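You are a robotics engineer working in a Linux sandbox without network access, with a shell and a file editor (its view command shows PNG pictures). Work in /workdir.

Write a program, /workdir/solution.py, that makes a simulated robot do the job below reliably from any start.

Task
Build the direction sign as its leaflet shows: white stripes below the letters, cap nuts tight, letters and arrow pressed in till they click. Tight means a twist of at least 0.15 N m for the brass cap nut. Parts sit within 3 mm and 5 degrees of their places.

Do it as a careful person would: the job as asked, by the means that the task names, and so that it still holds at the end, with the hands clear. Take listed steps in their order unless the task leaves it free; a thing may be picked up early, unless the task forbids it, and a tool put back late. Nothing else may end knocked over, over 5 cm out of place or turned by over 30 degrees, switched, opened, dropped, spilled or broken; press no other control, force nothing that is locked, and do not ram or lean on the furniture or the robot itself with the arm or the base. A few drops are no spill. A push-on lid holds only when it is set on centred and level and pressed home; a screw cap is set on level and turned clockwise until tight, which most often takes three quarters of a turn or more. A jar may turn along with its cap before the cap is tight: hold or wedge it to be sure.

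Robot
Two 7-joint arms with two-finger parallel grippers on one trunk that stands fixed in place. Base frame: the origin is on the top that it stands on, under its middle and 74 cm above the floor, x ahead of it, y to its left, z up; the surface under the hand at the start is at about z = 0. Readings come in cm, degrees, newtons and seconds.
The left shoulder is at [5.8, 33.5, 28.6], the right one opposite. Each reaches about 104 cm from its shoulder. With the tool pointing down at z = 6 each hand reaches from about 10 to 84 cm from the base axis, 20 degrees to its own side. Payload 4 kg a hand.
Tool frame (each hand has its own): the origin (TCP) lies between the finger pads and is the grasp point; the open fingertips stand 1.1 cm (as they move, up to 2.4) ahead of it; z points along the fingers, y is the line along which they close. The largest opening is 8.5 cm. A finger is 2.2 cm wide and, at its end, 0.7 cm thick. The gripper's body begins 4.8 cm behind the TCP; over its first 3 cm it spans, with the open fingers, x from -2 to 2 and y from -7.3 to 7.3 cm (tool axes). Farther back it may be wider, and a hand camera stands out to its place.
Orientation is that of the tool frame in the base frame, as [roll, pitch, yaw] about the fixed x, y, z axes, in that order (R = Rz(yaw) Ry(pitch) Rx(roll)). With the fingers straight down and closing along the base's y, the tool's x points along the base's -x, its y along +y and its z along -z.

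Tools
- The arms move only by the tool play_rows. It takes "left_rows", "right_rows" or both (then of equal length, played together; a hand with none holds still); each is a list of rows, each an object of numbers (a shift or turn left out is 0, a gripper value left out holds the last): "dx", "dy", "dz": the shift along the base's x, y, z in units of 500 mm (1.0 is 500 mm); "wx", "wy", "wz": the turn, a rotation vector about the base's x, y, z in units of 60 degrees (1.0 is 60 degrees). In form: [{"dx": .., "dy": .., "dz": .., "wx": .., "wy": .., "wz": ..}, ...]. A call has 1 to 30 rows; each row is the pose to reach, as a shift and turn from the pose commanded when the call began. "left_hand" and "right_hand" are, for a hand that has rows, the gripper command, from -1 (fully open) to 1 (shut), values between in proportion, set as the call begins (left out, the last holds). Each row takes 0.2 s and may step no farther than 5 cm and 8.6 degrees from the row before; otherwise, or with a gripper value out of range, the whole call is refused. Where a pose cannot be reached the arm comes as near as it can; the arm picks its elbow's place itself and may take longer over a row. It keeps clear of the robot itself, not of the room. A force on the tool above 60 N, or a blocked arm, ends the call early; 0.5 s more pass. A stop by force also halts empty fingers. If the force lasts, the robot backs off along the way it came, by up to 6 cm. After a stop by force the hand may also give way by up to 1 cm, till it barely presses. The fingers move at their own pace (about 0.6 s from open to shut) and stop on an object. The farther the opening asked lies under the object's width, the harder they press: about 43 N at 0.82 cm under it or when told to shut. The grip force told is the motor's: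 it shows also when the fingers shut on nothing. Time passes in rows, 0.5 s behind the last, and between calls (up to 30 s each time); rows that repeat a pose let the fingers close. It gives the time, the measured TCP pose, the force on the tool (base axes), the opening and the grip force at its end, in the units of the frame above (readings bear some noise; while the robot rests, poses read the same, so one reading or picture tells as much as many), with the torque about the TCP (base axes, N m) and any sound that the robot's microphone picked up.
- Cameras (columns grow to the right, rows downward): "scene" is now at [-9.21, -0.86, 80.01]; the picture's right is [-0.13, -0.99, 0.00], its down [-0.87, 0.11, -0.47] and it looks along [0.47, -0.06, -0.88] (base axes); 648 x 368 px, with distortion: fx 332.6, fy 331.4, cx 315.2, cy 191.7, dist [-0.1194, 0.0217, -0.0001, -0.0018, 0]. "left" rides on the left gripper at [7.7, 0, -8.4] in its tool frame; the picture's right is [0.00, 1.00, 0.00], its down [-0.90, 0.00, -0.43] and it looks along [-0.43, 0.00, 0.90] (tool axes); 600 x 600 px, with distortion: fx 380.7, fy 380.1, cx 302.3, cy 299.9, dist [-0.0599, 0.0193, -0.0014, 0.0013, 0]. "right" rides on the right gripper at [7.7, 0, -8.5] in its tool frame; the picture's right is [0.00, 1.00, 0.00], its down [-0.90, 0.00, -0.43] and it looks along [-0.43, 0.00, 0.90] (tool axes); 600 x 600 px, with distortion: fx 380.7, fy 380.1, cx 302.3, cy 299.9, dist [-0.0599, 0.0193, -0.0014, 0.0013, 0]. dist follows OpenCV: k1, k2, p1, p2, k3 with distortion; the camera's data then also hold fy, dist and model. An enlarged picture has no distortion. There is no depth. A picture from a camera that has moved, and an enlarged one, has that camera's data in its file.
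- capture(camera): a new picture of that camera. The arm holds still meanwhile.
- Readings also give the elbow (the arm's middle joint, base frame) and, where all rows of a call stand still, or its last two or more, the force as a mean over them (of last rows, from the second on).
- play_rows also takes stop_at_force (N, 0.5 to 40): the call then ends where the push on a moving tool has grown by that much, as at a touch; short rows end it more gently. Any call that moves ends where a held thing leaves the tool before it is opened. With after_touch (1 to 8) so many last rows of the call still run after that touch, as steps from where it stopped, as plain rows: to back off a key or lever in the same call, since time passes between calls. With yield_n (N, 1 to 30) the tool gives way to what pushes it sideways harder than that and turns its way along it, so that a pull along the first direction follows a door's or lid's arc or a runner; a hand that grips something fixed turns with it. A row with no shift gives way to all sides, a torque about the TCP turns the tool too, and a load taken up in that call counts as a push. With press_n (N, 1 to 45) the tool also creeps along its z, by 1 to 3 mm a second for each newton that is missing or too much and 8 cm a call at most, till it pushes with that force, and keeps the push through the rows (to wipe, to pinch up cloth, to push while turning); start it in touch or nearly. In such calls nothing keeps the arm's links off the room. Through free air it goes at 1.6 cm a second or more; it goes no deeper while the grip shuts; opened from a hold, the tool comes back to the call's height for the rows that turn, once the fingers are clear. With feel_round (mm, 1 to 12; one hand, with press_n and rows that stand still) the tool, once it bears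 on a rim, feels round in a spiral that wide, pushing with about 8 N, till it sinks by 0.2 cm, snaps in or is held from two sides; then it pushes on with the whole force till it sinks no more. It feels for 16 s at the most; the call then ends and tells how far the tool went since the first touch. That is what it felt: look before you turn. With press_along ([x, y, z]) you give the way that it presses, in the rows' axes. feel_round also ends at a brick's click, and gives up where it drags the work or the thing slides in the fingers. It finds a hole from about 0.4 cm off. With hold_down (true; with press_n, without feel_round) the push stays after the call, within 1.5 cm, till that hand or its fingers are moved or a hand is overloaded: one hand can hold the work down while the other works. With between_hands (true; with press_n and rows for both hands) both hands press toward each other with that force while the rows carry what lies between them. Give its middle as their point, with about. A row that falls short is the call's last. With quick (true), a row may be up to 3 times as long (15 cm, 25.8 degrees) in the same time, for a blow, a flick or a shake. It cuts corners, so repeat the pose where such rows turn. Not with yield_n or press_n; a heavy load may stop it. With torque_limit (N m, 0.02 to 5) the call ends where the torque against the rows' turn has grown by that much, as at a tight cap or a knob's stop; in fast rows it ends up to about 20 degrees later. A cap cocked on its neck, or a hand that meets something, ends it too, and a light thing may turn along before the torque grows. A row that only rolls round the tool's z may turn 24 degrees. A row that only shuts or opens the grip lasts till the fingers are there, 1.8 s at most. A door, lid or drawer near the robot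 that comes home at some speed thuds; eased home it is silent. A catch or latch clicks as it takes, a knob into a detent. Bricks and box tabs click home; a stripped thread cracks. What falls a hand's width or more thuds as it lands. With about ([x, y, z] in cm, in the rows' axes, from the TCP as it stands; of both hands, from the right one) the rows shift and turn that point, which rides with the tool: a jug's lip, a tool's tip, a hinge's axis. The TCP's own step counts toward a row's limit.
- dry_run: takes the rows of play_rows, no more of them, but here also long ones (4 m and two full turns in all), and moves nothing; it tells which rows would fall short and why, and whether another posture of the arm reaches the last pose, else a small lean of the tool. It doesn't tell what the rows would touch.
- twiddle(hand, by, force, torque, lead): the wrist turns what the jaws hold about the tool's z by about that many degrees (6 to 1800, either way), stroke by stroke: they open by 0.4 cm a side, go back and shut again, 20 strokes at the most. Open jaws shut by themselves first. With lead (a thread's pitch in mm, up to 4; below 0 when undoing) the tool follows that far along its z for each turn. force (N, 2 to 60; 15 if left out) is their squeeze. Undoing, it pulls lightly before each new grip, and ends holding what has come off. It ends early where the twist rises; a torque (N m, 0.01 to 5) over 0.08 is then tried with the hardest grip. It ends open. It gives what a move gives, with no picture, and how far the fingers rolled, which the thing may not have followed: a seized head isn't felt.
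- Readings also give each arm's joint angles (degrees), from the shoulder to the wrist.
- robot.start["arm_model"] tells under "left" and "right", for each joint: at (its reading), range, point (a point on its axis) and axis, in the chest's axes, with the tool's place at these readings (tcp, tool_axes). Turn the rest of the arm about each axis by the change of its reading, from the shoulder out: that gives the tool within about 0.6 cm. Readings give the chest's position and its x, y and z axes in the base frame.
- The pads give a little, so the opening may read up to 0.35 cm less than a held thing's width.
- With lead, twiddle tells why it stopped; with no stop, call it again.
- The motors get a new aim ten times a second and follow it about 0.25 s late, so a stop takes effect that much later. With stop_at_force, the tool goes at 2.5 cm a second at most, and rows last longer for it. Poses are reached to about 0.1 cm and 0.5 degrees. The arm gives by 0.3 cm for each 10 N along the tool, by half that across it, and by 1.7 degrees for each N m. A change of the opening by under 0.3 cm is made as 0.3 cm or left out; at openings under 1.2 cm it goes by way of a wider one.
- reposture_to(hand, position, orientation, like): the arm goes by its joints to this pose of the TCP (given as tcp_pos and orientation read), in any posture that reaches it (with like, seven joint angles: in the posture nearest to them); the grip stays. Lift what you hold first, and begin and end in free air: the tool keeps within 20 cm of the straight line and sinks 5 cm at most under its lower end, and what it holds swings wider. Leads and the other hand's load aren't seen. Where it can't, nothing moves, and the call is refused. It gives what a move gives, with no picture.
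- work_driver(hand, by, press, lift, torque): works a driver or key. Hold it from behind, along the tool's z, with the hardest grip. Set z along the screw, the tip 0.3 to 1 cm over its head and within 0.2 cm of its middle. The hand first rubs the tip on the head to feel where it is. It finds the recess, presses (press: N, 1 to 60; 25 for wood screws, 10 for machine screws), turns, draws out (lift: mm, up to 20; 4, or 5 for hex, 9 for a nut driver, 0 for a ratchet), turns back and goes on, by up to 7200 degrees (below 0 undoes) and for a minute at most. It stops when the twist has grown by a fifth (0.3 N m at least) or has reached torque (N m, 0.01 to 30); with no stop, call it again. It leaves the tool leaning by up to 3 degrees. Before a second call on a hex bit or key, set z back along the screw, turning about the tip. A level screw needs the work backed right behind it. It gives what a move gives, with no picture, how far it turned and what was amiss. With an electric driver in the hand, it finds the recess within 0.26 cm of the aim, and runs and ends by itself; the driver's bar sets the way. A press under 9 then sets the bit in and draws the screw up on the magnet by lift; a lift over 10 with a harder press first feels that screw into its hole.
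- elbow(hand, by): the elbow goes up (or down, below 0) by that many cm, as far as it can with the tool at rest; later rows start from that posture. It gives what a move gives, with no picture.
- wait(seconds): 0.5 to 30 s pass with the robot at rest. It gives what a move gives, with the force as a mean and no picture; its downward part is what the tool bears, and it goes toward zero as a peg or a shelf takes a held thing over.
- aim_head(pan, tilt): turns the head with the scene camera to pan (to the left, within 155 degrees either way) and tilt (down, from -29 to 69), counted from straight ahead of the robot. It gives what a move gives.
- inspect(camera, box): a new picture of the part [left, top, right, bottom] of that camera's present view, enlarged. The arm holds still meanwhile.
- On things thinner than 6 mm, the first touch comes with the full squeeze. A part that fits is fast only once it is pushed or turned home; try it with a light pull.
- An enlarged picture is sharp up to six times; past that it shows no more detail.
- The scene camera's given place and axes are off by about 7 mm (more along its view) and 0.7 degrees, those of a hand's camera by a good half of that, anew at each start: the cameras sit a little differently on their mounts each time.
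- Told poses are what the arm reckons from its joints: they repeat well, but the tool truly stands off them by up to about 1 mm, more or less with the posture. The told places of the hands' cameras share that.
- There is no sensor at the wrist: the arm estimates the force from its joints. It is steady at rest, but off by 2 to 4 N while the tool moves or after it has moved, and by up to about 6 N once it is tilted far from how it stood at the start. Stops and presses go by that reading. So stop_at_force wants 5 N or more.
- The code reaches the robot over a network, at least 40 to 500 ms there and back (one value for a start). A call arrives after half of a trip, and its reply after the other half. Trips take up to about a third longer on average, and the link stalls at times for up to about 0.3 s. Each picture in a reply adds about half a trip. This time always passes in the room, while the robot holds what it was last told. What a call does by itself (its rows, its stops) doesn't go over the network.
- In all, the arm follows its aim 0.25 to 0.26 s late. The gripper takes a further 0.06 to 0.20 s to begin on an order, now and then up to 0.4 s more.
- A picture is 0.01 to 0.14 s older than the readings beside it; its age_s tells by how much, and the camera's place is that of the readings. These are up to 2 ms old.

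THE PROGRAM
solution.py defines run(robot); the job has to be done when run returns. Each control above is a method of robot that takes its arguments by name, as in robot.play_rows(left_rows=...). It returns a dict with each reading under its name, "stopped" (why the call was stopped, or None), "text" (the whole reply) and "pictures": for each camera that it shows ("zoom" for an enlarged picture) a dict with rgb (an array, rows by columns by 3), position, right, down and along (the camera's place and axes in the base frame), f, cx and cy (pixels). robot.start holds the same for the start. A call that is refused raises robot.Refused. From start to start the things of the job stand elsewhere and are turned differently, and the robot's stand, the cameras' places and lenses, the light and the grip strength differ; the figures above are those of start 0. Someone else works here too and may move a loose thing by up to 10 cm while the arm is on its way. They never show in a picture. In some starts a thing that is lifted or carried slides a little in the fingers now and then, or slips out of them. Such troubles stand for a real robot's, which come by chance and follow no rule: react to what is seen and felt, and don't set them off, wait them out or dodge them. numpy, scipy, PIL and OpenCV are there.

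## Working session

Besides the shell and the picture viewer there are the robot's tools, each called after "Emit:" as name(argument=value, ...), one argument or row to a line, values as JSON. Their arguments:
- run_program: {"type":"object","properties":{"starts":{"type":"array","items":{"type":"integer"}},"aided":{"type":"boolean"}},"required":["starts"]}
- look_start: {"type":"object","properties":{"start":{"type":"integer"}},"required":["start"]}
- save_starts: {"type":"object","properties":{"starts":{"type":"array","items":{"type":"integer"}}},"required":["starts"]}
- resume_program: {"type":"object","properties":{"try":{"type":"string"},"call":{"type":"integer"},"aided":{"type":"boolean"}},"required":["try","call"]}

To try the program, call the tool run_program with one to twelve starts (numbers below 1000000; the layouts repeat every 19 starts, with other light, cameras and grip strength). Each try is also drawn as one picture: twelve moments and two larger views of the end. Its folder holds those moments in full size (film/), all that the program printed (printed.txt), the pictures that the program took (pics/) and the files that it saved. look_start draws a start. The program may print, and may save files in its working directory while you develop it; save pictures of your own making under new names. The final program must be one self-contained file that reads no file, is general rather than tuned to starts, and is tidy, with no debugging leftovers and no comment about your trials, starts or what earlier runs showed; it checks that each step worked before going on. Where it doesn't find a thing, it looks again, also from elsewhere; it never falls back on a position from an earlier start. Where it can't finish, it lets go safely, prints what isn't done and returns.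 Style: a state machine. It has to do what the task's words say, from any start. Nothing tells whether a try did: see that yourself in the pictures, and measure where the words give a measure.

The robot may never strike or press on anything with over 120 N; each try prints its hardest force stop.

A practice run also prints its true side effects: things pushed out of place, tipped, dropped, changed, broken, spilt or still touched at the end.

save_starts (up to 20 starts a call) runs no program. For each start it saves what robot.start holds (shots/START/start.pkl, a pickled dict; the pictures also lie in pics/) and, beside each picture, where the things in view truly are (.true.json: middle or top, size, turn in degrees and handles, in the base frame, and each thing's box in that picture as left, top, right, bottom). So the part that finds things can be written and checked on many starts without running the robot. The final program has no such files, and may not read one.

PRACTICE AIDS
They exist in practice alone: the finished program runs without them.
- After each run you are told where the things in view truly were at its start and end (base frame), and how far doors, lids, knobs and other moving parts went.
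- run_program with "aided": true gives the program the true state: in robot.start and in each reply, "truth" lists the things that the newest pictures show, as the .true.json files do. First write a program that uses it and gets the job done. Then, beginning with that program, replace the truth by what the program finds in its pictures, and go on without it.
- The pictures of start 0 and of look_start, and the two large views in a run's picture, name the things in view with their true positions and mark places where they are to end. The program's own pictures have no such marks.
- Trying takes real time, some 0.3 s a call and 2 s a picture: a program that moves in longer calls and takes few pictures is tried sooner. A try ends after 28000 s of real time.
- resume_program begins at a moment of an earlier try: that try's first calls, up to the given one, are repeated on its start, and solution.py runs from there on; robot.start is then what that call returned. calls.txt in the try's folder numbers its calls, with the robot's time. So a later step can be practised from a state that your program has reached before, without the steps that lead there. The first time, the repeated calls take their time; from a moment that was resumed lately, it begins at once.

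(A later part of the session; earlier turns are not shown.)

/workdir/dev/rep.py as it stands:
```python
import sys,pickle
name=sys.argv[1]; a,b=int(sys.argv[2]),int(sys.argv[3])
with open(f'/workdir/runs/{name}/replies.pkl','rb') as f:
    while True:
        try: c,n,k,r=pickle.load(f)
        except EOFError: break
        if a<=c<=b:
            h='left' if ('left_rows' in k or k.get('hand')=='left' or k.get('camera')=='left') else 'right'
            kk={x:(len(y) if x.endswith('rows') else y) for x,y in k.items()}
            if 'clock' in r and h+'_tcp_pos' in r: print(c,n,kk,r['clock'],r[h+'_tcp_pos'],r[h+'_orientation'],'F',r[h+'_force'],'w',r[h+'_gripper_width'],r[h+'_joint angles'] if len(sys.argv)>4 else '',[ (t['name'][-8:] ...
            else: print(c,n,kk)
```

View /workdir/view/a.png

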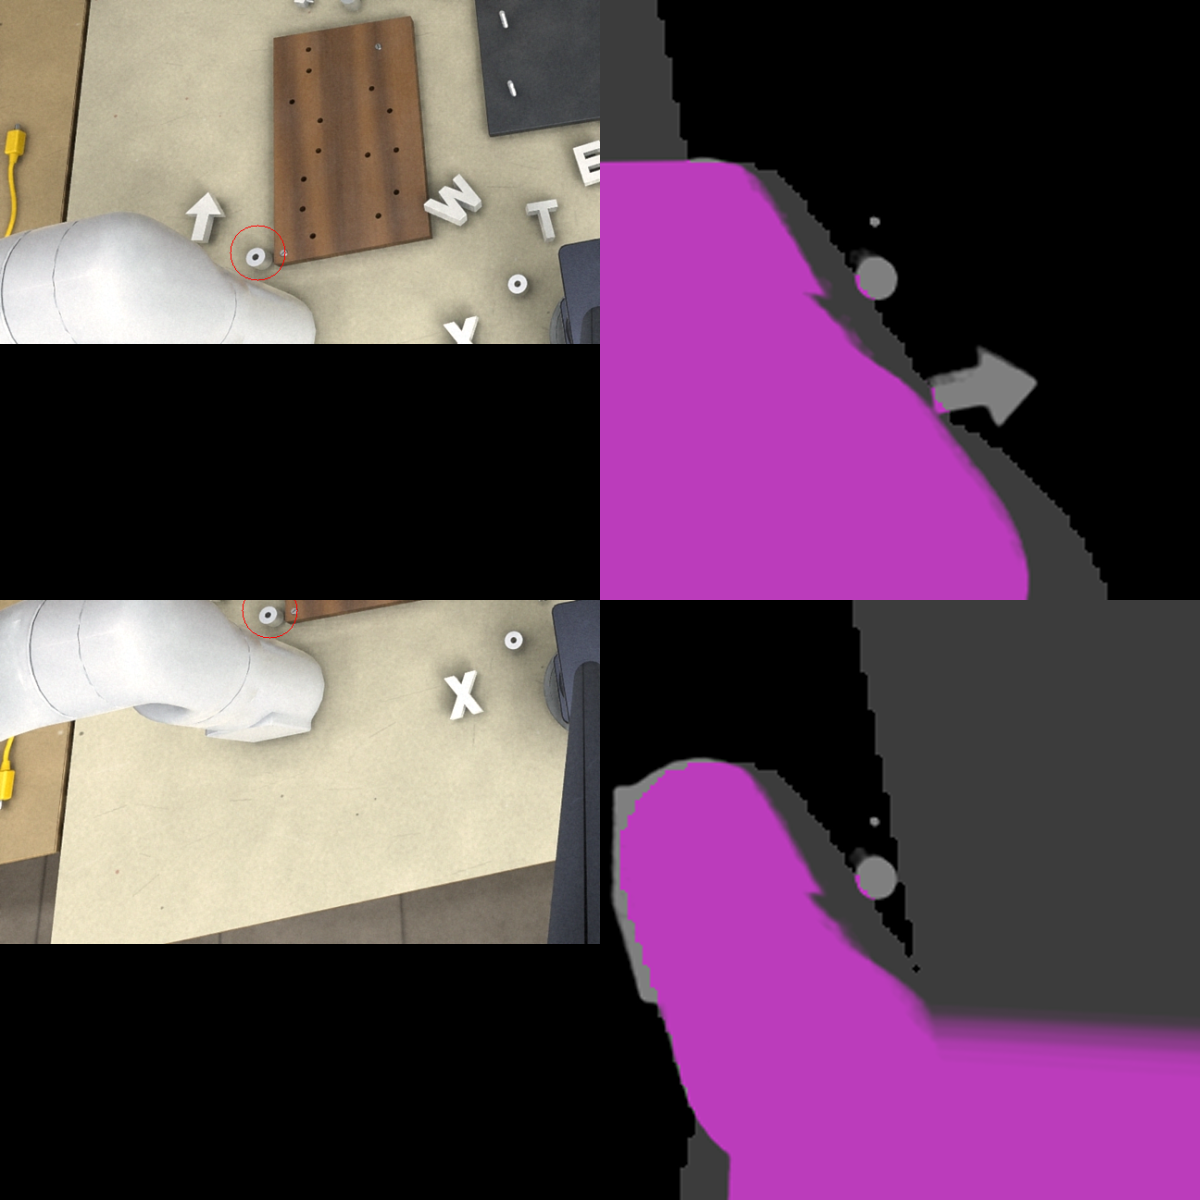

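```bash
cd /workdir; for s in 2 7; do grep -B3 -A4 "refused" runs/019_start$s/log.txt | sed 's/  */ /g' | cut -c1-170 | head -24; done; grep -m2 -B4 "no way to take" runs/019_start1/log.txt | cut -c1-200
```

```text
[528 949s] == aim I left cpu 63
 [529 953s] rows left 10 want [ 51. 18. 11. 100. -126. -43. 28.] pred [ 50. 18. 9. 100. -125. -44. 27.] got [ 49. 18. 7. 100. -125. -44. 27.]
[529 953s] reposture left [ 49. 18. 7. 100. -125. -44. 27.] [ 36. 29. 0. 119. -81. 31. -56.]
[530 953s] TROUBLE reposture_to was refused: it found no way there; nothing moved [58.4 9.4 33.7] 4.2
[530 953s] == recover I left cpu 63
[531 954s] == put_back I left cpu 63
 [532 958s] rows left 16 want [ 61. 30. 12. 87. 7. 53. -126.] pred [ 88. 40. 61. 88. -29. 59. -96.] got [ 86. 38. 56. 88. -26. 57. -99.]
[532 958s] reposture left [ 86. 38. 56. 88. -26. 57. -99.] [ 17. 53. 0. 85. 41. 75. -145.]
[210 342s] plan nut [ 46.2 -16.5 0.6] left final [ 37.7 -24.6 3.6] cost 0.2 grasp 2.19 0 0.0 0.45 0.83
[210 342s] == look nut left cpu 42
[210 342s] reposture right [ 91. 38. 70. 132. -52. 47. -75.] [ 0. -25. 0. 75. 0. 108. -75.]
[211 342s] TROUBLE reposture_to was refused: it found no way there; nothing moved [23.9 32.8 58.2] 2.69
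[211 342s] == recover nut left cpu 42
[211 342s] == choose nut left cpu 42
[211 342s] plan nut [ 29.1 -32.3 0.6] left final [ 37.7 -24.6 3.6] cost 0.3 grasp 2.19 0 0.0 0.45 0.83
[211 342s] == look nut left cpu 44
--
[281 500s] plan nut [ 35.9 -35.5 0.6] right final [37.6 -0.1 3.6] cost 0.4 grasp 2.19 0 0.0 0.45 0.83
[281 500s] == look nut right cpu 49
[281 500s] reposture left [ 79. 65. 54. 50. -48. 82. -85.] [ 0. -25. 0. 75. 0. 108. -85.]
[282 500s] TROUBLE reposture_to was refused: it found no way there; nothing moved [ 23.9 -32.9 58.2] 6.65
[282 500s] == recover nut right cpu 49
[282 500s] == choose nut right cpu 49
[282 500s] plan nut [ 38.8 -64.3 0.6] right final [37.6 -0.1 3.6] cost 0.5 grasp 2.19 0 0.0 0.45 0.83
[282 500s] == look nut right cpu 50
  [163 254s] rows left 22 want [   0.  -25.    0.   75.    0.  108. -107.] pred [  11.  -25.    2.   75.    5.  108. -113.] got [  11.  -25.    2.   75.    4.  108. -113.]
  [164 257s] rows right 12 want [-59. -13.   0. 119. -19.  65.  66.] pred [-28. -16.  23. 119. -11.  63.  55.] got [-28. -15.  23. 119. -11.  63.  55.]
[166 258s] large green 0.81
[166 258s] large fit green [ 37.  -52.9   1.5] 0 0.3 0.78
[166 258s] TROUBLE there is no way to take the green to its place [ 26.9 -50.6  32.1] 2.6
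--
[166 258s] == choose green right cpu 29
[166 258s] == look green right cpu 31
[168 263s] large green 0.79
[168 263s] large fit green [ 37.  -52.9   1.5] 0 0.2 0.79
[168 263s] TROUBLE there is no way to take the green to its place [ 28.2 -52.7  31.9] 2.6
```

```bash
cd /workdir; dev/L 019_start0 530 592 | grep -v "==" | head -40; cd dev; python3 rep.py 019_start0 536 543 "letter i" | cut -c1-250
```

```text
[531 1047s] seated nut [-0.027 0.004 -0.009 -0.025 -0.078 0. ] 0.99 [32.972 -9.063 -0.009] -90.93
[533 1049s] seated nut [ 0.05 0.009 -0.029 -0.003 0.053 -0.004] 0.96 [32.972 -8.985 -0.009] -90.89
[533 1049s] plan I [49.2 36.7 0.7] left final [ 37.4 -11.2 3.6] cost 6.5 grasp 4.2 -50 0.0 -0.15 0.34
[533 1049s] reposture right [ 22. 46. -58. 106. 47. 56. 79.] [ 0. -25. 0. 75. 0. 108. 79.]
[537 1063s] seen left ('I', [49.2, 36.7, 0.8], 0.81)
[537 1063s] plan I [49.2 36.7 0.8] left final [ 37.4 -11.2 3.6] cost 4.7 grasp 4.2 -40 0.275 -0.0 0.5
[539 1067s] refined I [49.127 36.771 0.549] [ 0.11 -0.03 -0.13 0.18 11.7 -2.6 ] [0.78 0.95]
[540 1069s] > play_rows ['the left wrist leant on something, up to 11 N']
[542 1072s] gripped 0.0 34.9 [ 0. -1. 6.8] [-0.065 -0.022 -0.365 0.321 1.711 0.266]
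[542 1072s] TROUBLE the fingers missed the I [50.6 35.4 2.7] 0.0
[543 1073s] plan I [49.1 36.8 0.5] left by way of [48.3 -0.5 0.6] cost 8.9 grasp 1.2 0 0 0.4 0.83
[547 1081s] seen left ('I', [49.8, 38.4, 1.0], 0.73)
[547 1081s] plan I [49.8 38.4 1. ] left final [ 37.4 -11.2 3.6] cost 6.1 grasp 4.2 -45 0.275 -0.15 0.31
[549 1090s] refined I [49.787 38.445 0.625] [ 0.37 -0.01 -0.08 -0.46 0.29 -2.57] [0.77 0.43]
[552 1094s] > play_rows ['stopped in row 1 (left hand): the held thing left the tool; the commanded pose is now the measured one']
[552 1094s] gripped 0.0 30.8 [ 2.2 -0.8 1.5] [ 0.014 -0.001 -0.035 0.183 -0.251 -0.029]
[552 1094s] TROUBLE the fingers missed the I [50.7 37.5 3. ] 0.0
[553 1096s] plan I [49.8 38.4 0.6] left by way of [48.3 -0.5 0.6] cost 10.5 grasp 1.2 0 0 0.05 0.5
[556 1102s] seen left ('I', [49.8, 40.7, 0.9], 0.75)
[556 1102s] plan I [49.8 40.7 0.9] left by way of [48.3 -0.5 0.6] cost 9.2 grasp 1.2 0 0 0.45 0.83
[558 1109s] refined I [49.75 40.806 0.462] [-0.41 -0.04 -0.11 0.41 -5.66 -7.29] [0.76 0.96]
[561 1114s] gripped 1.2 42.4 [ 0.8 0.7 -1.2] [ 0.012 0.007 -0.003 0.056 0.184 0.03 ]
[565 1121s] in hand I [ 0.055 -0.06 -0.056 0.199 -0.148 -0.763] 0.82 opening 1.2
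[569 1128s] plan I [48. 0. 0.6] right final [ 37.4 -11.2 3.6] cost 7.8 grasp 4.2 -45 0.275 -0.25 0.25
[570 1134s] reposture left [ 48. 44. 18. 86. -17. 53. -54.] [ 0. -25. 0. 75. 0. 108. -54.]
[574 1143s] seen right ('I', [48.0, 0.2, 0.7], 0.85)
[574 1143s] plan I [48. 0.2 0.7] right final [ 37.4 -11.2 3.6] cost 7.9 grasp 4.2 -45 0.275 -0.25 0.25
[576 1151s] refined I [48.027 0.167 0.409] [ 0.29 0.01 -0.02 -0.05 -0.12 1.35] [0.81 0.92]
[579 1156s] gripped 4.21 42.5 [-0.7 1.3 1. ] [ 0.004 -0.037 0.022 0.114 0.016 -0.256]
[584 1164s] in hand I [-0.202 0.053 -0.059 0.335 0.2 0.002] 0.98 opening 4.21
[585 1164s] plate [33.028 -8.975 0.027] -90.82 [-0.01 0.056 0.035 -0.643 -0.141 0.072] 0.84 0.85
[588 1168s] in hand I [-0.046 0.002 0.01 0.112 0.422 0.049] 0.96 opening 4.21
[589 1168s] plate [33.039 -8.987 0.039] -90.8 [ 0.012 0.011 0.012 0.027 -0.045 0.015] 0.83 0.84
[589 1168s] seat green [-0.006 0.02 0.002 0.002 -0.009 -0.123] 0.93
[590 1170s] over the seat [-0.011 0.028 -0.03 -0.066 0.113 0.181] [0.4 0.5 0.6]
[591 1172s] inserted I height 0.409 False [-0.4 -2.6 0.9] [ 0.051 -0.043 -0.052 0.005 0.213 0.251]
536 play_rows {'left_rows': 2} 1063.3 [44.43, 41.21, 14.31] [-179.9, -20.1, -42.1] F [0.2, -0.1, 0.8] w 3.04 [-32.5, 20.6, -7.3, 121.2, -29.4, 34.0, 91.9] [('letter i', [48.7, 37.0, 0.6])]
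537 inspect {'camera': 'left', 'box': [155, 75, 451, 372]}
538 play_rows {'left_rows': 8, 'left_hand': -0.1737089201877935} 1066.9 [51.77, 34.16, 5.85] [-176.7, 37.9, -39.1] F [-0.4, 1.3, -0.7] w 5.04 [23.0, 60.8, 24.1, 70.4, 2.2, 82.0, 34.4] [('letter i', [48.7, 37.0, 0.6])]
539 inspect {'camera': 'left', 'box': [217, 223, 381, 386]}
540 play_rows {'left_rows': 3} 1068.8 [51.72, 34.46, 3.87] [180.0, 49.6, -41.4] F [0.4, 0.9, 1.2] w 5.04 [22.0, 71.8, 24.1, 56.5, 4.2, 96.0, 35.2] [('letter i', [48.7, 37.0, 0.6])]
541 play_rows {'left_rows': 5, 'stop_at_force': 10} 1070.6 [50.7, 35.44, 2.74] [-179.9, 48.0, -41.6] F [3.0, -1.8, 8.8] w 5.04 [21.9, 70.1, 23.8, 62.1, 4.2, 90.4, 35.1] [('letter i', [48.7, 37.0, 0.6])]
542 play_rows {'left_rows': 1, 'left_hand': 1.0} 1071.9 [50.65, 35.45, 2.71] [-179.8, 47.9, -41.7] F [0.0, -1.0, 6.8] w 0.0 [22.1, 69.9, 23.7, 62.7, 4.3, 89.8, 35.1] [('letter i', [49.3, 38.7, 0.6])]
543 play_rows {'left_rows': 3} 1073.3 [52.75, 33.51, 5.2] [-179.8, 48.9, -41.6] F [0.3, -0.8, 0.1] w 0.0 [22.1, 71.3, 23.7, 53.8, 4.4, 98.4, 35.3] [('letter i', [49.3, 38.7, 0.6])]
```

```bash
cd /workdir; grep -E "plan T|refined T|seen.*'T'|TROUBLE|gripped" runs/019_start2/log.txt | sed 's/  */ /g' | cut -c1-150 | sed -n '10,40p'; ls runs/019_start2 | grep refine | tr '\n' ' '
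```

```text
[372 624s] gripped 2.16 39.7 [-0.7 -1.2 1.1] [ 0.013 0.019 0.033 -0.071 0.081 0.1 ]
[442 762s] gripped 2.21 39.9 [0.2 0.3 1.2] [-0.023 0.014 0.015 -0.33 0.015 0.103]
[515 920s] gripped 0.0 30.2 [ 2.3 1.5 -1.6] [-0.076 -0.036 -0.002 0.037 0.064 -0.032]
[515 920s] TROUBLE the fingers missed the I [47.4 38.4 2.5] 0.0
[527 948s] gripped 4.2 39.8 [ 2. -0.8 1.2] [ 0.043 -0.002 -0.045 -0.116 0.041 0.022]
[530 953s] TROUBLE reposture_to was refused: it found no way there; nothing moved [58.4 9.4 33.7] 4.2
[549 1008s] gripped 4.2 40.0 [-0.3 -0.4 0.2] [-0.022 -0.041 0.005 -0.009 0.013 -0.073]
[583 1054s] gripped 4.2 39.8 [ 1.7 -0.8 2.9] [-0.032 0.008 -0.013 0.082 -0.134 0.05 ]
[614 1095s] gripped 4.2 39.2 [ 1.3 -0.7 2. ] [-0.017 -0.009 0.009 -0.392 -0.096 0.047]
[636 1123s] plan T [19.7 20.8 2.6] right final [ 36.1 -14. 3.6] cost 0.7 grasp 4.2 0 0 0.45 0.83
[641 1135s] seen right ('T', [20.6, 20.9, 1.7], 0.55)
[641 1135s] plan T [20.6 20.9 1.7] right final [ 36.1 -14. 3.6] cost 0.6 grasp 4.2 0 0 0.45 0.83
[644 1149s] refined T [20.384 20.942 1.815] [ -0.28 -0.28 0.22 -15.49 14.85 0.38] [0.74 0.59]
[647 1154s] gripped 0.0 31.6 [0.5 0.4 2.3] [-0.016 -0.068 -0.033 0.108 0.066 -0.147]
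[647 1154s] TROUBLE the fingers missed the T [20.8 20.8 4.2] 0.0
[648 1155s] plan T [20.4 20.9 1.8] right final [ 36.1 -14. 3.6] cost 2.3 grasp 4.2 -12 0 -0.0 0.5
[651 1167s] seen right ('T', [19.9, 20.5, 2.5], 0.74)
[651 1167s] plan T [19.9 20.5 2.5] right final [ 36.1 -14. 3.6] cost 0.7 grasp 4.2 0 0 0.45 0.83
[653 1169s] refined T [19.875 20.641 1.438] [ 0.17 0.12 -1.09 -1. 0.56 -0.1 ] [0.76 0.91]
[656 1173s] gripped 0.0 30.2 [-0.8 -0.1 0.4] [-0.008 -0.033 -0.016 -0.165 0.19 0.018]
[656 1173s] TROUBLE the fingers missed the T [20.6 20.1 4.3] 0.0
[659 1182s] seen right ('T', [20.1, 20.5, 1.7], 0.6)
[659 1182s] plan T [20.1 20.5 1.7] right final [ 36.1 -14. 3.6] cost 0.6 grasp 4.2 0 0 0.45 0.83
[662 1196s] refined T [19.836 20.643 1.575] [ -0.44 -0.3 0.03 -15.56 20.72 0.46] [0.85 0.82]
[665 1201s] gripped 0.0 29.3 [ 0. -0.5 -1.1] [ 0.031 -0.005 -0.037 0.189 0.014 -0.138]
[665 1201s] TROUBLE the fingers missed the T [20.6 20.2 4.3] 0.0
[666 1202s] plan T [19.8 20.6 1.6] right by way of [46. 0. 0.8] cost 4.8 grasp 4.2 -12 0 -0.35 0.2
[668 1204s] seen right ('T', [19.9, 20.6, 2.7], 0.52)
[668 1204s] plan T [19.9 20.6 2.7] right final [ 36.1 -14. 3.6] cost 0.8 grasp 4.2 0 0 0.45 0.83
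[670 1208s] refined T [19.939 20.517 2.532] [ 0.26 -0.02 -0.08 0.34 -11.97 -1.21] [0.58 0.41]
[673 1212s] gripped 0.0 32.3 [-0.6 -2. 3.9] [-0.016 0.075 -0.05 -0.104 -0.055 -0.094]
d0052_refine.jpg d0077_refine.jpg d0104_refine.jpg d0140_refine.jpg d0165_refine.jpg d0199_refine.jpg d0222_refine.jpg d0293_refine.jpg d0369_refine.jpg d0439_refine.jpg d0512_refine.jpg d0524_refine.jpg d0546_refine.jpg d0580_refine.jpg d0611_refine.jpg d0644_refine.jpg d0653_refine.jpg d0662_refine.jpg d0670_refine.jpg d0679_refine.jpg d0689_refine.jpg d0708_refine.jpg d0739_refine.jpg d0771_refine.jpg d0841_refine.jpg d0888_refine.jpg d0935_refine.jpg d0992_refine.jpg d1035_refine.jpg d1079_refine.jpg d1127_refine.jpg d1168_refine.jpg d1177_refine.jpg d1220_refine.jpg 
```

```bash
cd /workdir; cat mk.sh; wc -l src/*; cat src/00_debug.py src/10_geometry.py src/20_arm.py
```

```text
#!/bin/bash
# ./mk.sh [exp.py]: debug build; ./mk.sh -f: final build without the DEBUG lines
cd /workdir
if [ "$1" = -f ]; then cat src/[1-9]*.py | grep -v '^ *DEBUG' > solution.py
else cat src/[1-9]*.py src/00_debug.py > solution.py; cp solution.py dev/sol.py; for f in "$@"; do cat "$f" >> solution.py; done; fi
python3 -m py_compile solution.py && wc -l solution.py
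    77 src/00_debug.py
    96 src/10_geometry.py
   137 src/20_arm.py
   125 src/25_pictures.py
   345 src/30_body.py
   195 src/40_shapes.py
   123 src/45_fitting.py
   116 src/50_bench.py
   209 src/55_grasps.py
    91 src/60_finding.py
   161 src/62_small.py
   204 src/70_eyes.py
   132 src/75_watching.py
   461 src/80_job.py
  2472 total

import pickle, time, os
np.set_printoptions(precision=3, suppress=True, linewidth=200, legacy="1.25")
DEBUG_LEVEL = 1
DEBUG_STATE = {"calls": 0, "clock": 0.0, "file": None, "t0": time.time(), "truth": None}
def DEBUG(*a, level=1):
    f = DEBUG_STATE["file"]
    if f is None:
        if level <= DEBUG_LEVEL: print(*a)
    else:
        print(f"{'  ' * (level - 1)}[{DEBUG_STATE['calls']} {DEBUG_STATE['clock']:.0f}s]", *a, file=f, flush=True)
def DEBUG_PIC(name, picture, items=(), cover=()):
    if DEBUG_STATE["file"] is None: return
    im = picture.rgb.copy()
    for sh, T in items:
        e = Edges(picture, sh, T, 0.03, cover); s = e.match(T)[2]
        for (u, v), w in zip(e.pixels, s): cv2.circle(im, (int(u * 16), int(v * 16)), 20, (0, 200, 0) if w > .5 else (255, 0, 0), -1, cv2.LINE_AA, 4)
    cv2.imwrite(f"d{DEBUG_STATE['calls']:04d}_{name}.jpg", im[:, :, ::-1])
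class DebugRobot:
    def __init__(self, robot):
        self.real, self.start, self.Refused = robot, robot.start, robot.Refused
        DEBUG_STATE["file"] = open("log.txt", "w"); DEBUG_STATE["truth"] = robot.start.get("truth")
    def __getattr__(self, name):
        f = getattr(self.real, name)
        def g(**k):
            DEBUG_STATE["calls"] += 1
            r = f(**k)
            with open("replies.pkl", "ab") as out:
                pickle.dump((DEBUG_STATE["calls"], name, k, {a: ({n: {x: y for x, y in p.items() if x != "rgb"} for n, p in b.items()} if a == "pictures" else b) for a, b in r.items()}), out)
            DEBUG_STATE["clock"] = r.get("clock", DEBUG_STATE["clock"]); DEBUG_STATE["truth"] = r.get("truth", DEBUG_STATE["truth"])
            if name not in ("capture", "inspect") and any(not l.startswith(("left_", "right_", "chest", "head", "clock", "truth", "left joints", "right joints")) for l in r["text"].split("\n") if l): DEBUG("   >", name, [l.replace("the force on the tool changed by as much as was asked; the commanded pose now lies on the row's line, as far along as the tool got", "touch") for l in r["text"].split("\n") if not l.startswith(("left_", "right_", "chest", "head", "clock", "truth", "left joints", "right joints"))])
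            return r
        return g
DEBUG_RESUME = None      # (run folder, call)
DEBUG_STOP = None        # function(job, state) -> True to end the run
class DebugEnd(BaseException): pass
def debug_ids():
    ids = {("shape", k): v for k, v in SHAPES.items()}
    ids.update({("pinch", k, i): p for k, ps in PINCHES.items() for i, p in enumerate(ps)})
    return ids
def debug_dump(obj, path):
    back = {id(v): k for k, v in debug_ids().items()}
    class P(pickle.Pickler):
        def persistent_id(self, o): return ("robot",) if isinstance(o, DebugRobot) else back.get(id(o))
        def reducer_override(self, o):
            if isinstance(o, Picture): o.smoothed = {}
            return NotImplemented
    import gzip
    with gzip.open(path, "wb", 1) as f: P(f).dump(obj)
def debug_load(path, robot=None):
    ids = debug_ids(); ids[("robot",)] = robot
    class U(pickle.Unpickler):
        def persistent_load(self, k): return ids[tuple(k)]
        def find_class(self, m, n): return globals()[n] if n in globals() and not m.startswith(("numpy", "builtins", "copy", "scipy")) else super().find_class(m, n)
    import gzip
    with gzip.open(path, "rb") as f: return U(f).load()
def DEBUG_STEP(job, state):
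    DEBUG("==", state.__name__, job.part.kind if job.part else "", job.hand, f"cpu {time.process_time():.0f}")
    if DEBUG_STATE["file"] is not None:
        import sys
        sys.modules.setdefault(Job.__module__, type(sys)(Job.__module__)).__dict__.update({k: v for k, v in globals().items() if isinstance(v, type)})
        debug_dump((job, state.__name__, DEBUG_STATE["calls"]), f"s{DEBUG_STATE['calls']:04d}.pkz")
    if DEBUG_STOP and DEBUG_STOP(job, state): raise DebugEnd()
def DEBUG_RUN(robot, job):
    import traceback
    try:
        if DEBUG_RESUME:
            job, name, DEBUG_STATE["calls"] = debug_load(f"/workdir/runs/{DEBUG_RESUME[0]}/s{DEBUG_RESUME[1]:04d}.pkz", robot)
            job.body.tools = {h: tool_pose(job.body.reading, h) for h in HANDS}
            if not hasattr(job.body, "aims"): job.body.aims = dict(job.body.tools)
            job.run(getattr(job, DEBUG_RESUME[2] if len(DEBUG_RESUME) > 2 else name))
        else:
            job.run(job.set_up)
    except DebugEnd: pass
    except Exception:
        DEBUG(traceback.format_exc()); print("CRASH", traceback.format_exc()[-300:])
    print("end at call", DEBUG_STATE["calls"], "clock", DEBUG_STATE["clock"], "cpu", round(time.process_time()))
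import contextlib
import copy
import functools
import itertools
import math

import cv2
import numpy as np
from scipy.spatial import ConvexHull
from scipy.spatial.transform import Rotation

# Lengths are in cm, angles in degrees, poses are 4 x 4 matrices in the robot's base frame.

HANDS = ("left", "right")
UP = np.array([0, 0, 1.0])


# ---------------------------------------------------------------- geometry

def turn(vector):
    """Rotation matrix of a rotation vector."""
    return cv2.Rodrigues(np.radians(np.asarray(vector, float)))[0]


def turn_vector(matrix):
    return Rotation.from_matrix(matrix[..., :3, :3]).as_rotvec(degrees=True)


def pose(position=(0, 0, 0), rotation=None):
    result = np.eye(4)
    result[:3, 3] = position
    if rotation is not None:
        result[:3, :3] = rotation
    return result


def spin(x=0.0, y=0.0, z=0.0):
    return pose(rotation=turn((x, y, z)))


def shift(x=0.0, y=0.0, z=0.0):
    return pose((x, y, z))


def inverse(frame):
    return pose(-frame[:3, :3].T @ frame[:3, 3], frame[:3, :3].T)


def apply(frame, points):
    return np.asarray(points, float) @ frame[:3, :3].T + frame[:3, 3]


def unit(vectors):
    vectors = np.asarray(vectors, float)
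    return vectors / np.maximum(np.linalg.norm(vectors, axis=-1, keepdims=True), 1e-9)


def heading(frame):
    return math.degrees(math.atan2(frame[1, 0], frame[0, 0]))


def angle_between(a, b):
    return math.degrees(math.acos(np.clip(unit(a) @ unit(b), -1, 1)))


def distance(a, b):
    return float(np.linalg.norm(a[:3, 3] - b[:3, 3]))


def ramp(values, zero, one):
    return np.clip((values - zero) / (one - zero), 0, 1)


def box_gap(points, low, high):
    """Signed distance of points from an axis-parallel box."""
    outside = np.maximum(np.asarray(low) - points, points - np.asarray(high))
    return np.linalg.norm(np.maximum(outside, 0), axis=-1) + np.minimum(outside.max(axis=-1), 0)


def pointing_down(position, yaw=0.0, tilt=0.0):
    """Tool pose with the fingers down. At yaw 0 the hand camera is on the robot's side and
    looks ahead; a positive tilt raises the camera's side of the hand."""
    return pose(position) @ spin(z=yaw) @ spin(y=180) @ spin(y=tilt)


def yaw_of(tool):
    return math.degrees(math.atan2(-tool[0, 1], tool[1, 1]))


def apply_each(frames, point):
    return frames[:, :3, :3] @ np.asarray(point, float) + frames[:, :3, 3]


def tool_pose(reading, hand):
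    rotation = Rotation.from_euler("xyz", reading[hand + "_orientation"], degrees=True).as_matrix()
    return pose(reading[hand + "_tcp_pos"], rotation)

# ---------------------------------------------------------------- the arms

# Spheres (x, y, z, radius) round the hand in the tool frame; the finger pads are treated apart.
HAND_SPHERES = np.array([
    (0, 0, -24, 4.5), (0, 0, -19, 4.5), (0, 0, -15, 4.3), (0, 0, -11, 4.0), (0, 0, -7, 2.8),
    (5.6, 2.5, -15, 2.3), (5.6, -2.5, -15, 2.3), (8.2, 0, -10.5, 2.2), (-4.4, 0, -9.6, 1.7), (-4.4, 0, -11.5, 1.7),
    (0, 5.0, -6.5, 2.4), (0, -5.0, -6.5, 2.4), (0, 4.6, -3, 2.1), (0, -4.6, -3, 2.1)], float)
# Spheres along the links: (joint from, joint to, fraction, radius).
LINK_SPHERES = np.array([
    (1, 3, 0.0, 6.5), (1, 3, 0.2, 5.0), (1, 3, 0.4, 4.8), (1, 3, 0.6, 4.8), (1, 3, 0.8, 5.0),
    (3, 5, 0.0, 6.5), (3, 5, 0.25, 4.8), (3, 5, 0.5, 4.2), (3, 5, 0.75, 4.2), (3, 5, 1.0, 5.2)])
MAST_SPHERES = np.array(
    [(0, 0, 0, 5.2), (0, 0, 4, 5.0), (4, 1.2, 9, 2.4), (4, -1.2, 9, 2.4), (-5, 0, 9, 4.0), (-10, 0, 82, 8.0)]
    + [(2.3 - 0.265 * z, 0, z, 2.5) for z in range(9, 76, 3)], float)
FINGER_WIDTH, FINGER_THICKNESS, FULL_OPENING = 2.2, 0.7, 8.52


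def finger_reach(opening):
    """How far the fingertips stand ahead of the TCP."""
    return math.sqrt(5.715 ** 2 - (opening / 2 - 0.55) ** 2) - 3.28


class Arm:
    """Kinematics of one arm; the methods take many postures at once."""

    def __init__(self, name, start):
        model = start["arm_model"][name]
        chest = pose(start["chest position"], np.array(start["chest axes"]).T)
        self.name = name
        self.at = np.array(model["at"])
        self.limits = np.array(model["range"])
        self.points = apply(chest, model["point"])
        self.axes = unit(np.array(model["axis"]) @ chest[:3, :3].T)
        self.tool = chest @ pose(model["tcp"], Rotation.from_matrix(np.array(model["tool_axes"]).T).as_matrix())
        points, axes, tool = (value[0] for value in self.chain(np.zeros(7)))
        self.signs = np.sign(axes[:, 1] + axes[:, 2])
        self.shoulder = np.array([points[0, 0], points[0, 1], points[1, 2]])
        self.upper, self.fore = points[3, 2] - points[1, 2], points[5, 2] - points[3, 2]
        self.hand_length = tool[2, 3] - points[5, 2]
        self.foot_spheres = np.array([(*self.shoulder[:2], z, 4.8) for z in range(0, 25, 4)])
        self.load = np.zeros((0, 4))

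    def chain(self, postures):
        """Joint points, joint axes and tool poses."""
        postures = np.atleast_2d(postures)
        count = len(postures)
        turns = Rotation.from_rotvec(((postures - self.at)[..., None] * self.axes).reshape(-1, 3), degrees=True)
        turns = turns.as_matrix().reshape(count, 7, 3, 3)
        frame = np.tile(np.eye(4), (count, 1, 1))
        step = frame.copy()
        points, axes = np.empty((count, 7, 3)), np.empty((count, 7, 3))
        for j in range(7):
            points[:, j] = frame[:, :3, :3] @ self.points[j] + frame[:, :3, 3]
            axes[:, j] = frame[:, :3, :3] @ self.axes[j]
            step[:, :3, :3] = turns[:, j]
            step[:, :3, 3] = self.points[j] - turns[:, j] @ self.points[j]
            frame = frame @ step
        return points, axes, frame @ self.tool

    def spheres(self, postures):
        """Centres (postures x spheres x 3) and radii of the spheres round the links, hand and load."""
        points, _, tools = self.chain(postures)
        first, second = points[:, LINK_SPHERES[:, 0].astype(int)], points[:, LINK_SPHERES[:, 1].astype(int)]
        links = first + (second - first) * LINK_SPHERES[:, 2, None]
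        carried = np.concatenate([HAND_SPHERES, self.load])
        hand = carried[:, :3] @ tools[:, :3, :3].transpose(0, 2, 1) + tools[:, None, :3, 3]
        return np.concatenate([links, hand], axis=1), np.r_[LINK_SPHERES[:, 3], carried[:, 3]]

    def outline_spheres(self, posture, with_hand):
        """Spheres close enough together to tell what the arm hides."""
        centres, radii = self.spheres(posture)
        spheres, links = np.c_[centres[0], radii], len(LINK_SPHERES)
        halfway = (spheres[:links - 1] + spheres[1:links]) / 2
        return np.concatenate([spheres[:None if with_hand else links], halfway])

    def settle(self, postures, target):
        """Newton steps from the postures to the tool pose; also tells which of them got there."""
        postures = np.array(np.atleast_2d(postures), float)
        for step in range(7):
            points, axes, tools = self.chain(postures)
            twist = np.radians(turn_vector(target[:3, :3] @ tools[:, :3, :3].transpose(0, 2, 1)))
            error = np.c_[target[:3, 3] - tools[:, :3, 3], 30 * twist]
            reached = np.abs(error).max(axis=1) < 0.03
            if reached.all() or step == 6:
                break
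            jacobian = np.concatenate([np.cross(axes, tools[:, None, :3, 3] - points), 30 * axes], axis=2)
            normal = jacobian.transpose(0, 2, 1) @ jacobian + 0.05 * np.eye(6)
            postures += np.clip(np.degrees((jacobian @ np.linalg.solve(normal, error[..., None]))[..., 0]), -20, 20)
        return postures, reached

    def follow(self, posture, poses):
        """The postures that the arm will take along a row of tool poses, or None where it cannot."""
        postures = []
        for target in poses:
            (posture,), (reached,) = self.settle(posture, target)
            if not reached or self.limit_room(posture) < 1.5:
                return None
            postures.append(posture)
        return np.array(postures)

    def limit_room(self, postures):
        return np.minimum(postures - self.limits[:, 0], self.limits[:, 1] - postures).min(axis=-1)

    def span(self, target):
        """The line from the shoulder to the wrist at a tool pose, if the arm can span it."""
        line = target[:3, 3] - self.hand_length * target[:3, 2] - self.shoulder
        return line if 23.5 < np.linalg.norm(line) < self.upper + self.fore - 0.25 else None

    def postures_for(self, target):
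        """Postures that reach a tool pose, with the elbow's swivel from its highest place."""
        line = self.span(target)
        if line is None:
            return np.zeros((0, 7)), np.zeros(0)
        line, span = unit(line), np.linalg.norm(line)
        swivels = np.array([0, 12, -12, 25, -25, 40, -40, 55, -55, 70, -70], float)
        up = unit(np.array([0, 0, 1.0]) - line[2] * line)
        out = np.cos(np.radians(swivels))[:, None] * up + np.sin(np.radians(swivels))[:, None] * np.cross(line, up)
        rise = math.acos((self.upper ** 2 + span ** 2 - self.fore ** 2) / (2 * self.upper * span))
        bend = 180 - math.degrees(math.acos((self.upper ** 2 + self.fore ** 2 - span ** 2) / (2 * self.upper * self.fore)))
        upper, hinge = math.cos(rise) * line + math.sin(rise) * out, np.cross(out, line)
        elbow = np.stack([np.cross(hinge, upper), hinge, upper], axis=2)
        wrist = (elbow @ turn((0, bend, 0))).transpose(0, 2, 1) @ target[:3, :3] @ turn((0, 0, 180))
        guesses = np.c_[self.euler(elbow), np.full(len(swivels), bend), self.euler(wrist)]
        behind = np.abs(guesses[:, 2]) > 95
        guesses[behind, :3] = guesses[behind, :3] * (1, -1, 1) + (180, 0, 180)
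        postures, reached = self.settle((guesses * self.signs + 180) % 360 - 180, target)
        keep = reached & (self.limit_room(postures) > 2)
        return postures[keep], swivels[keep]

    @staticmethod
    def euler(matrices):
        """Angles about z, y, z."""
        return np.degrees(np.c_[np.arctan2(matrices[:, 1, 2], matrices[:, 0, 2]),
                                np.arccos(np.clip(matrices[:, 2, 2], -1, 1)),
                                np.arctan2(matrices[:, 2, 1], -matrices[:, 2, 0])])
```

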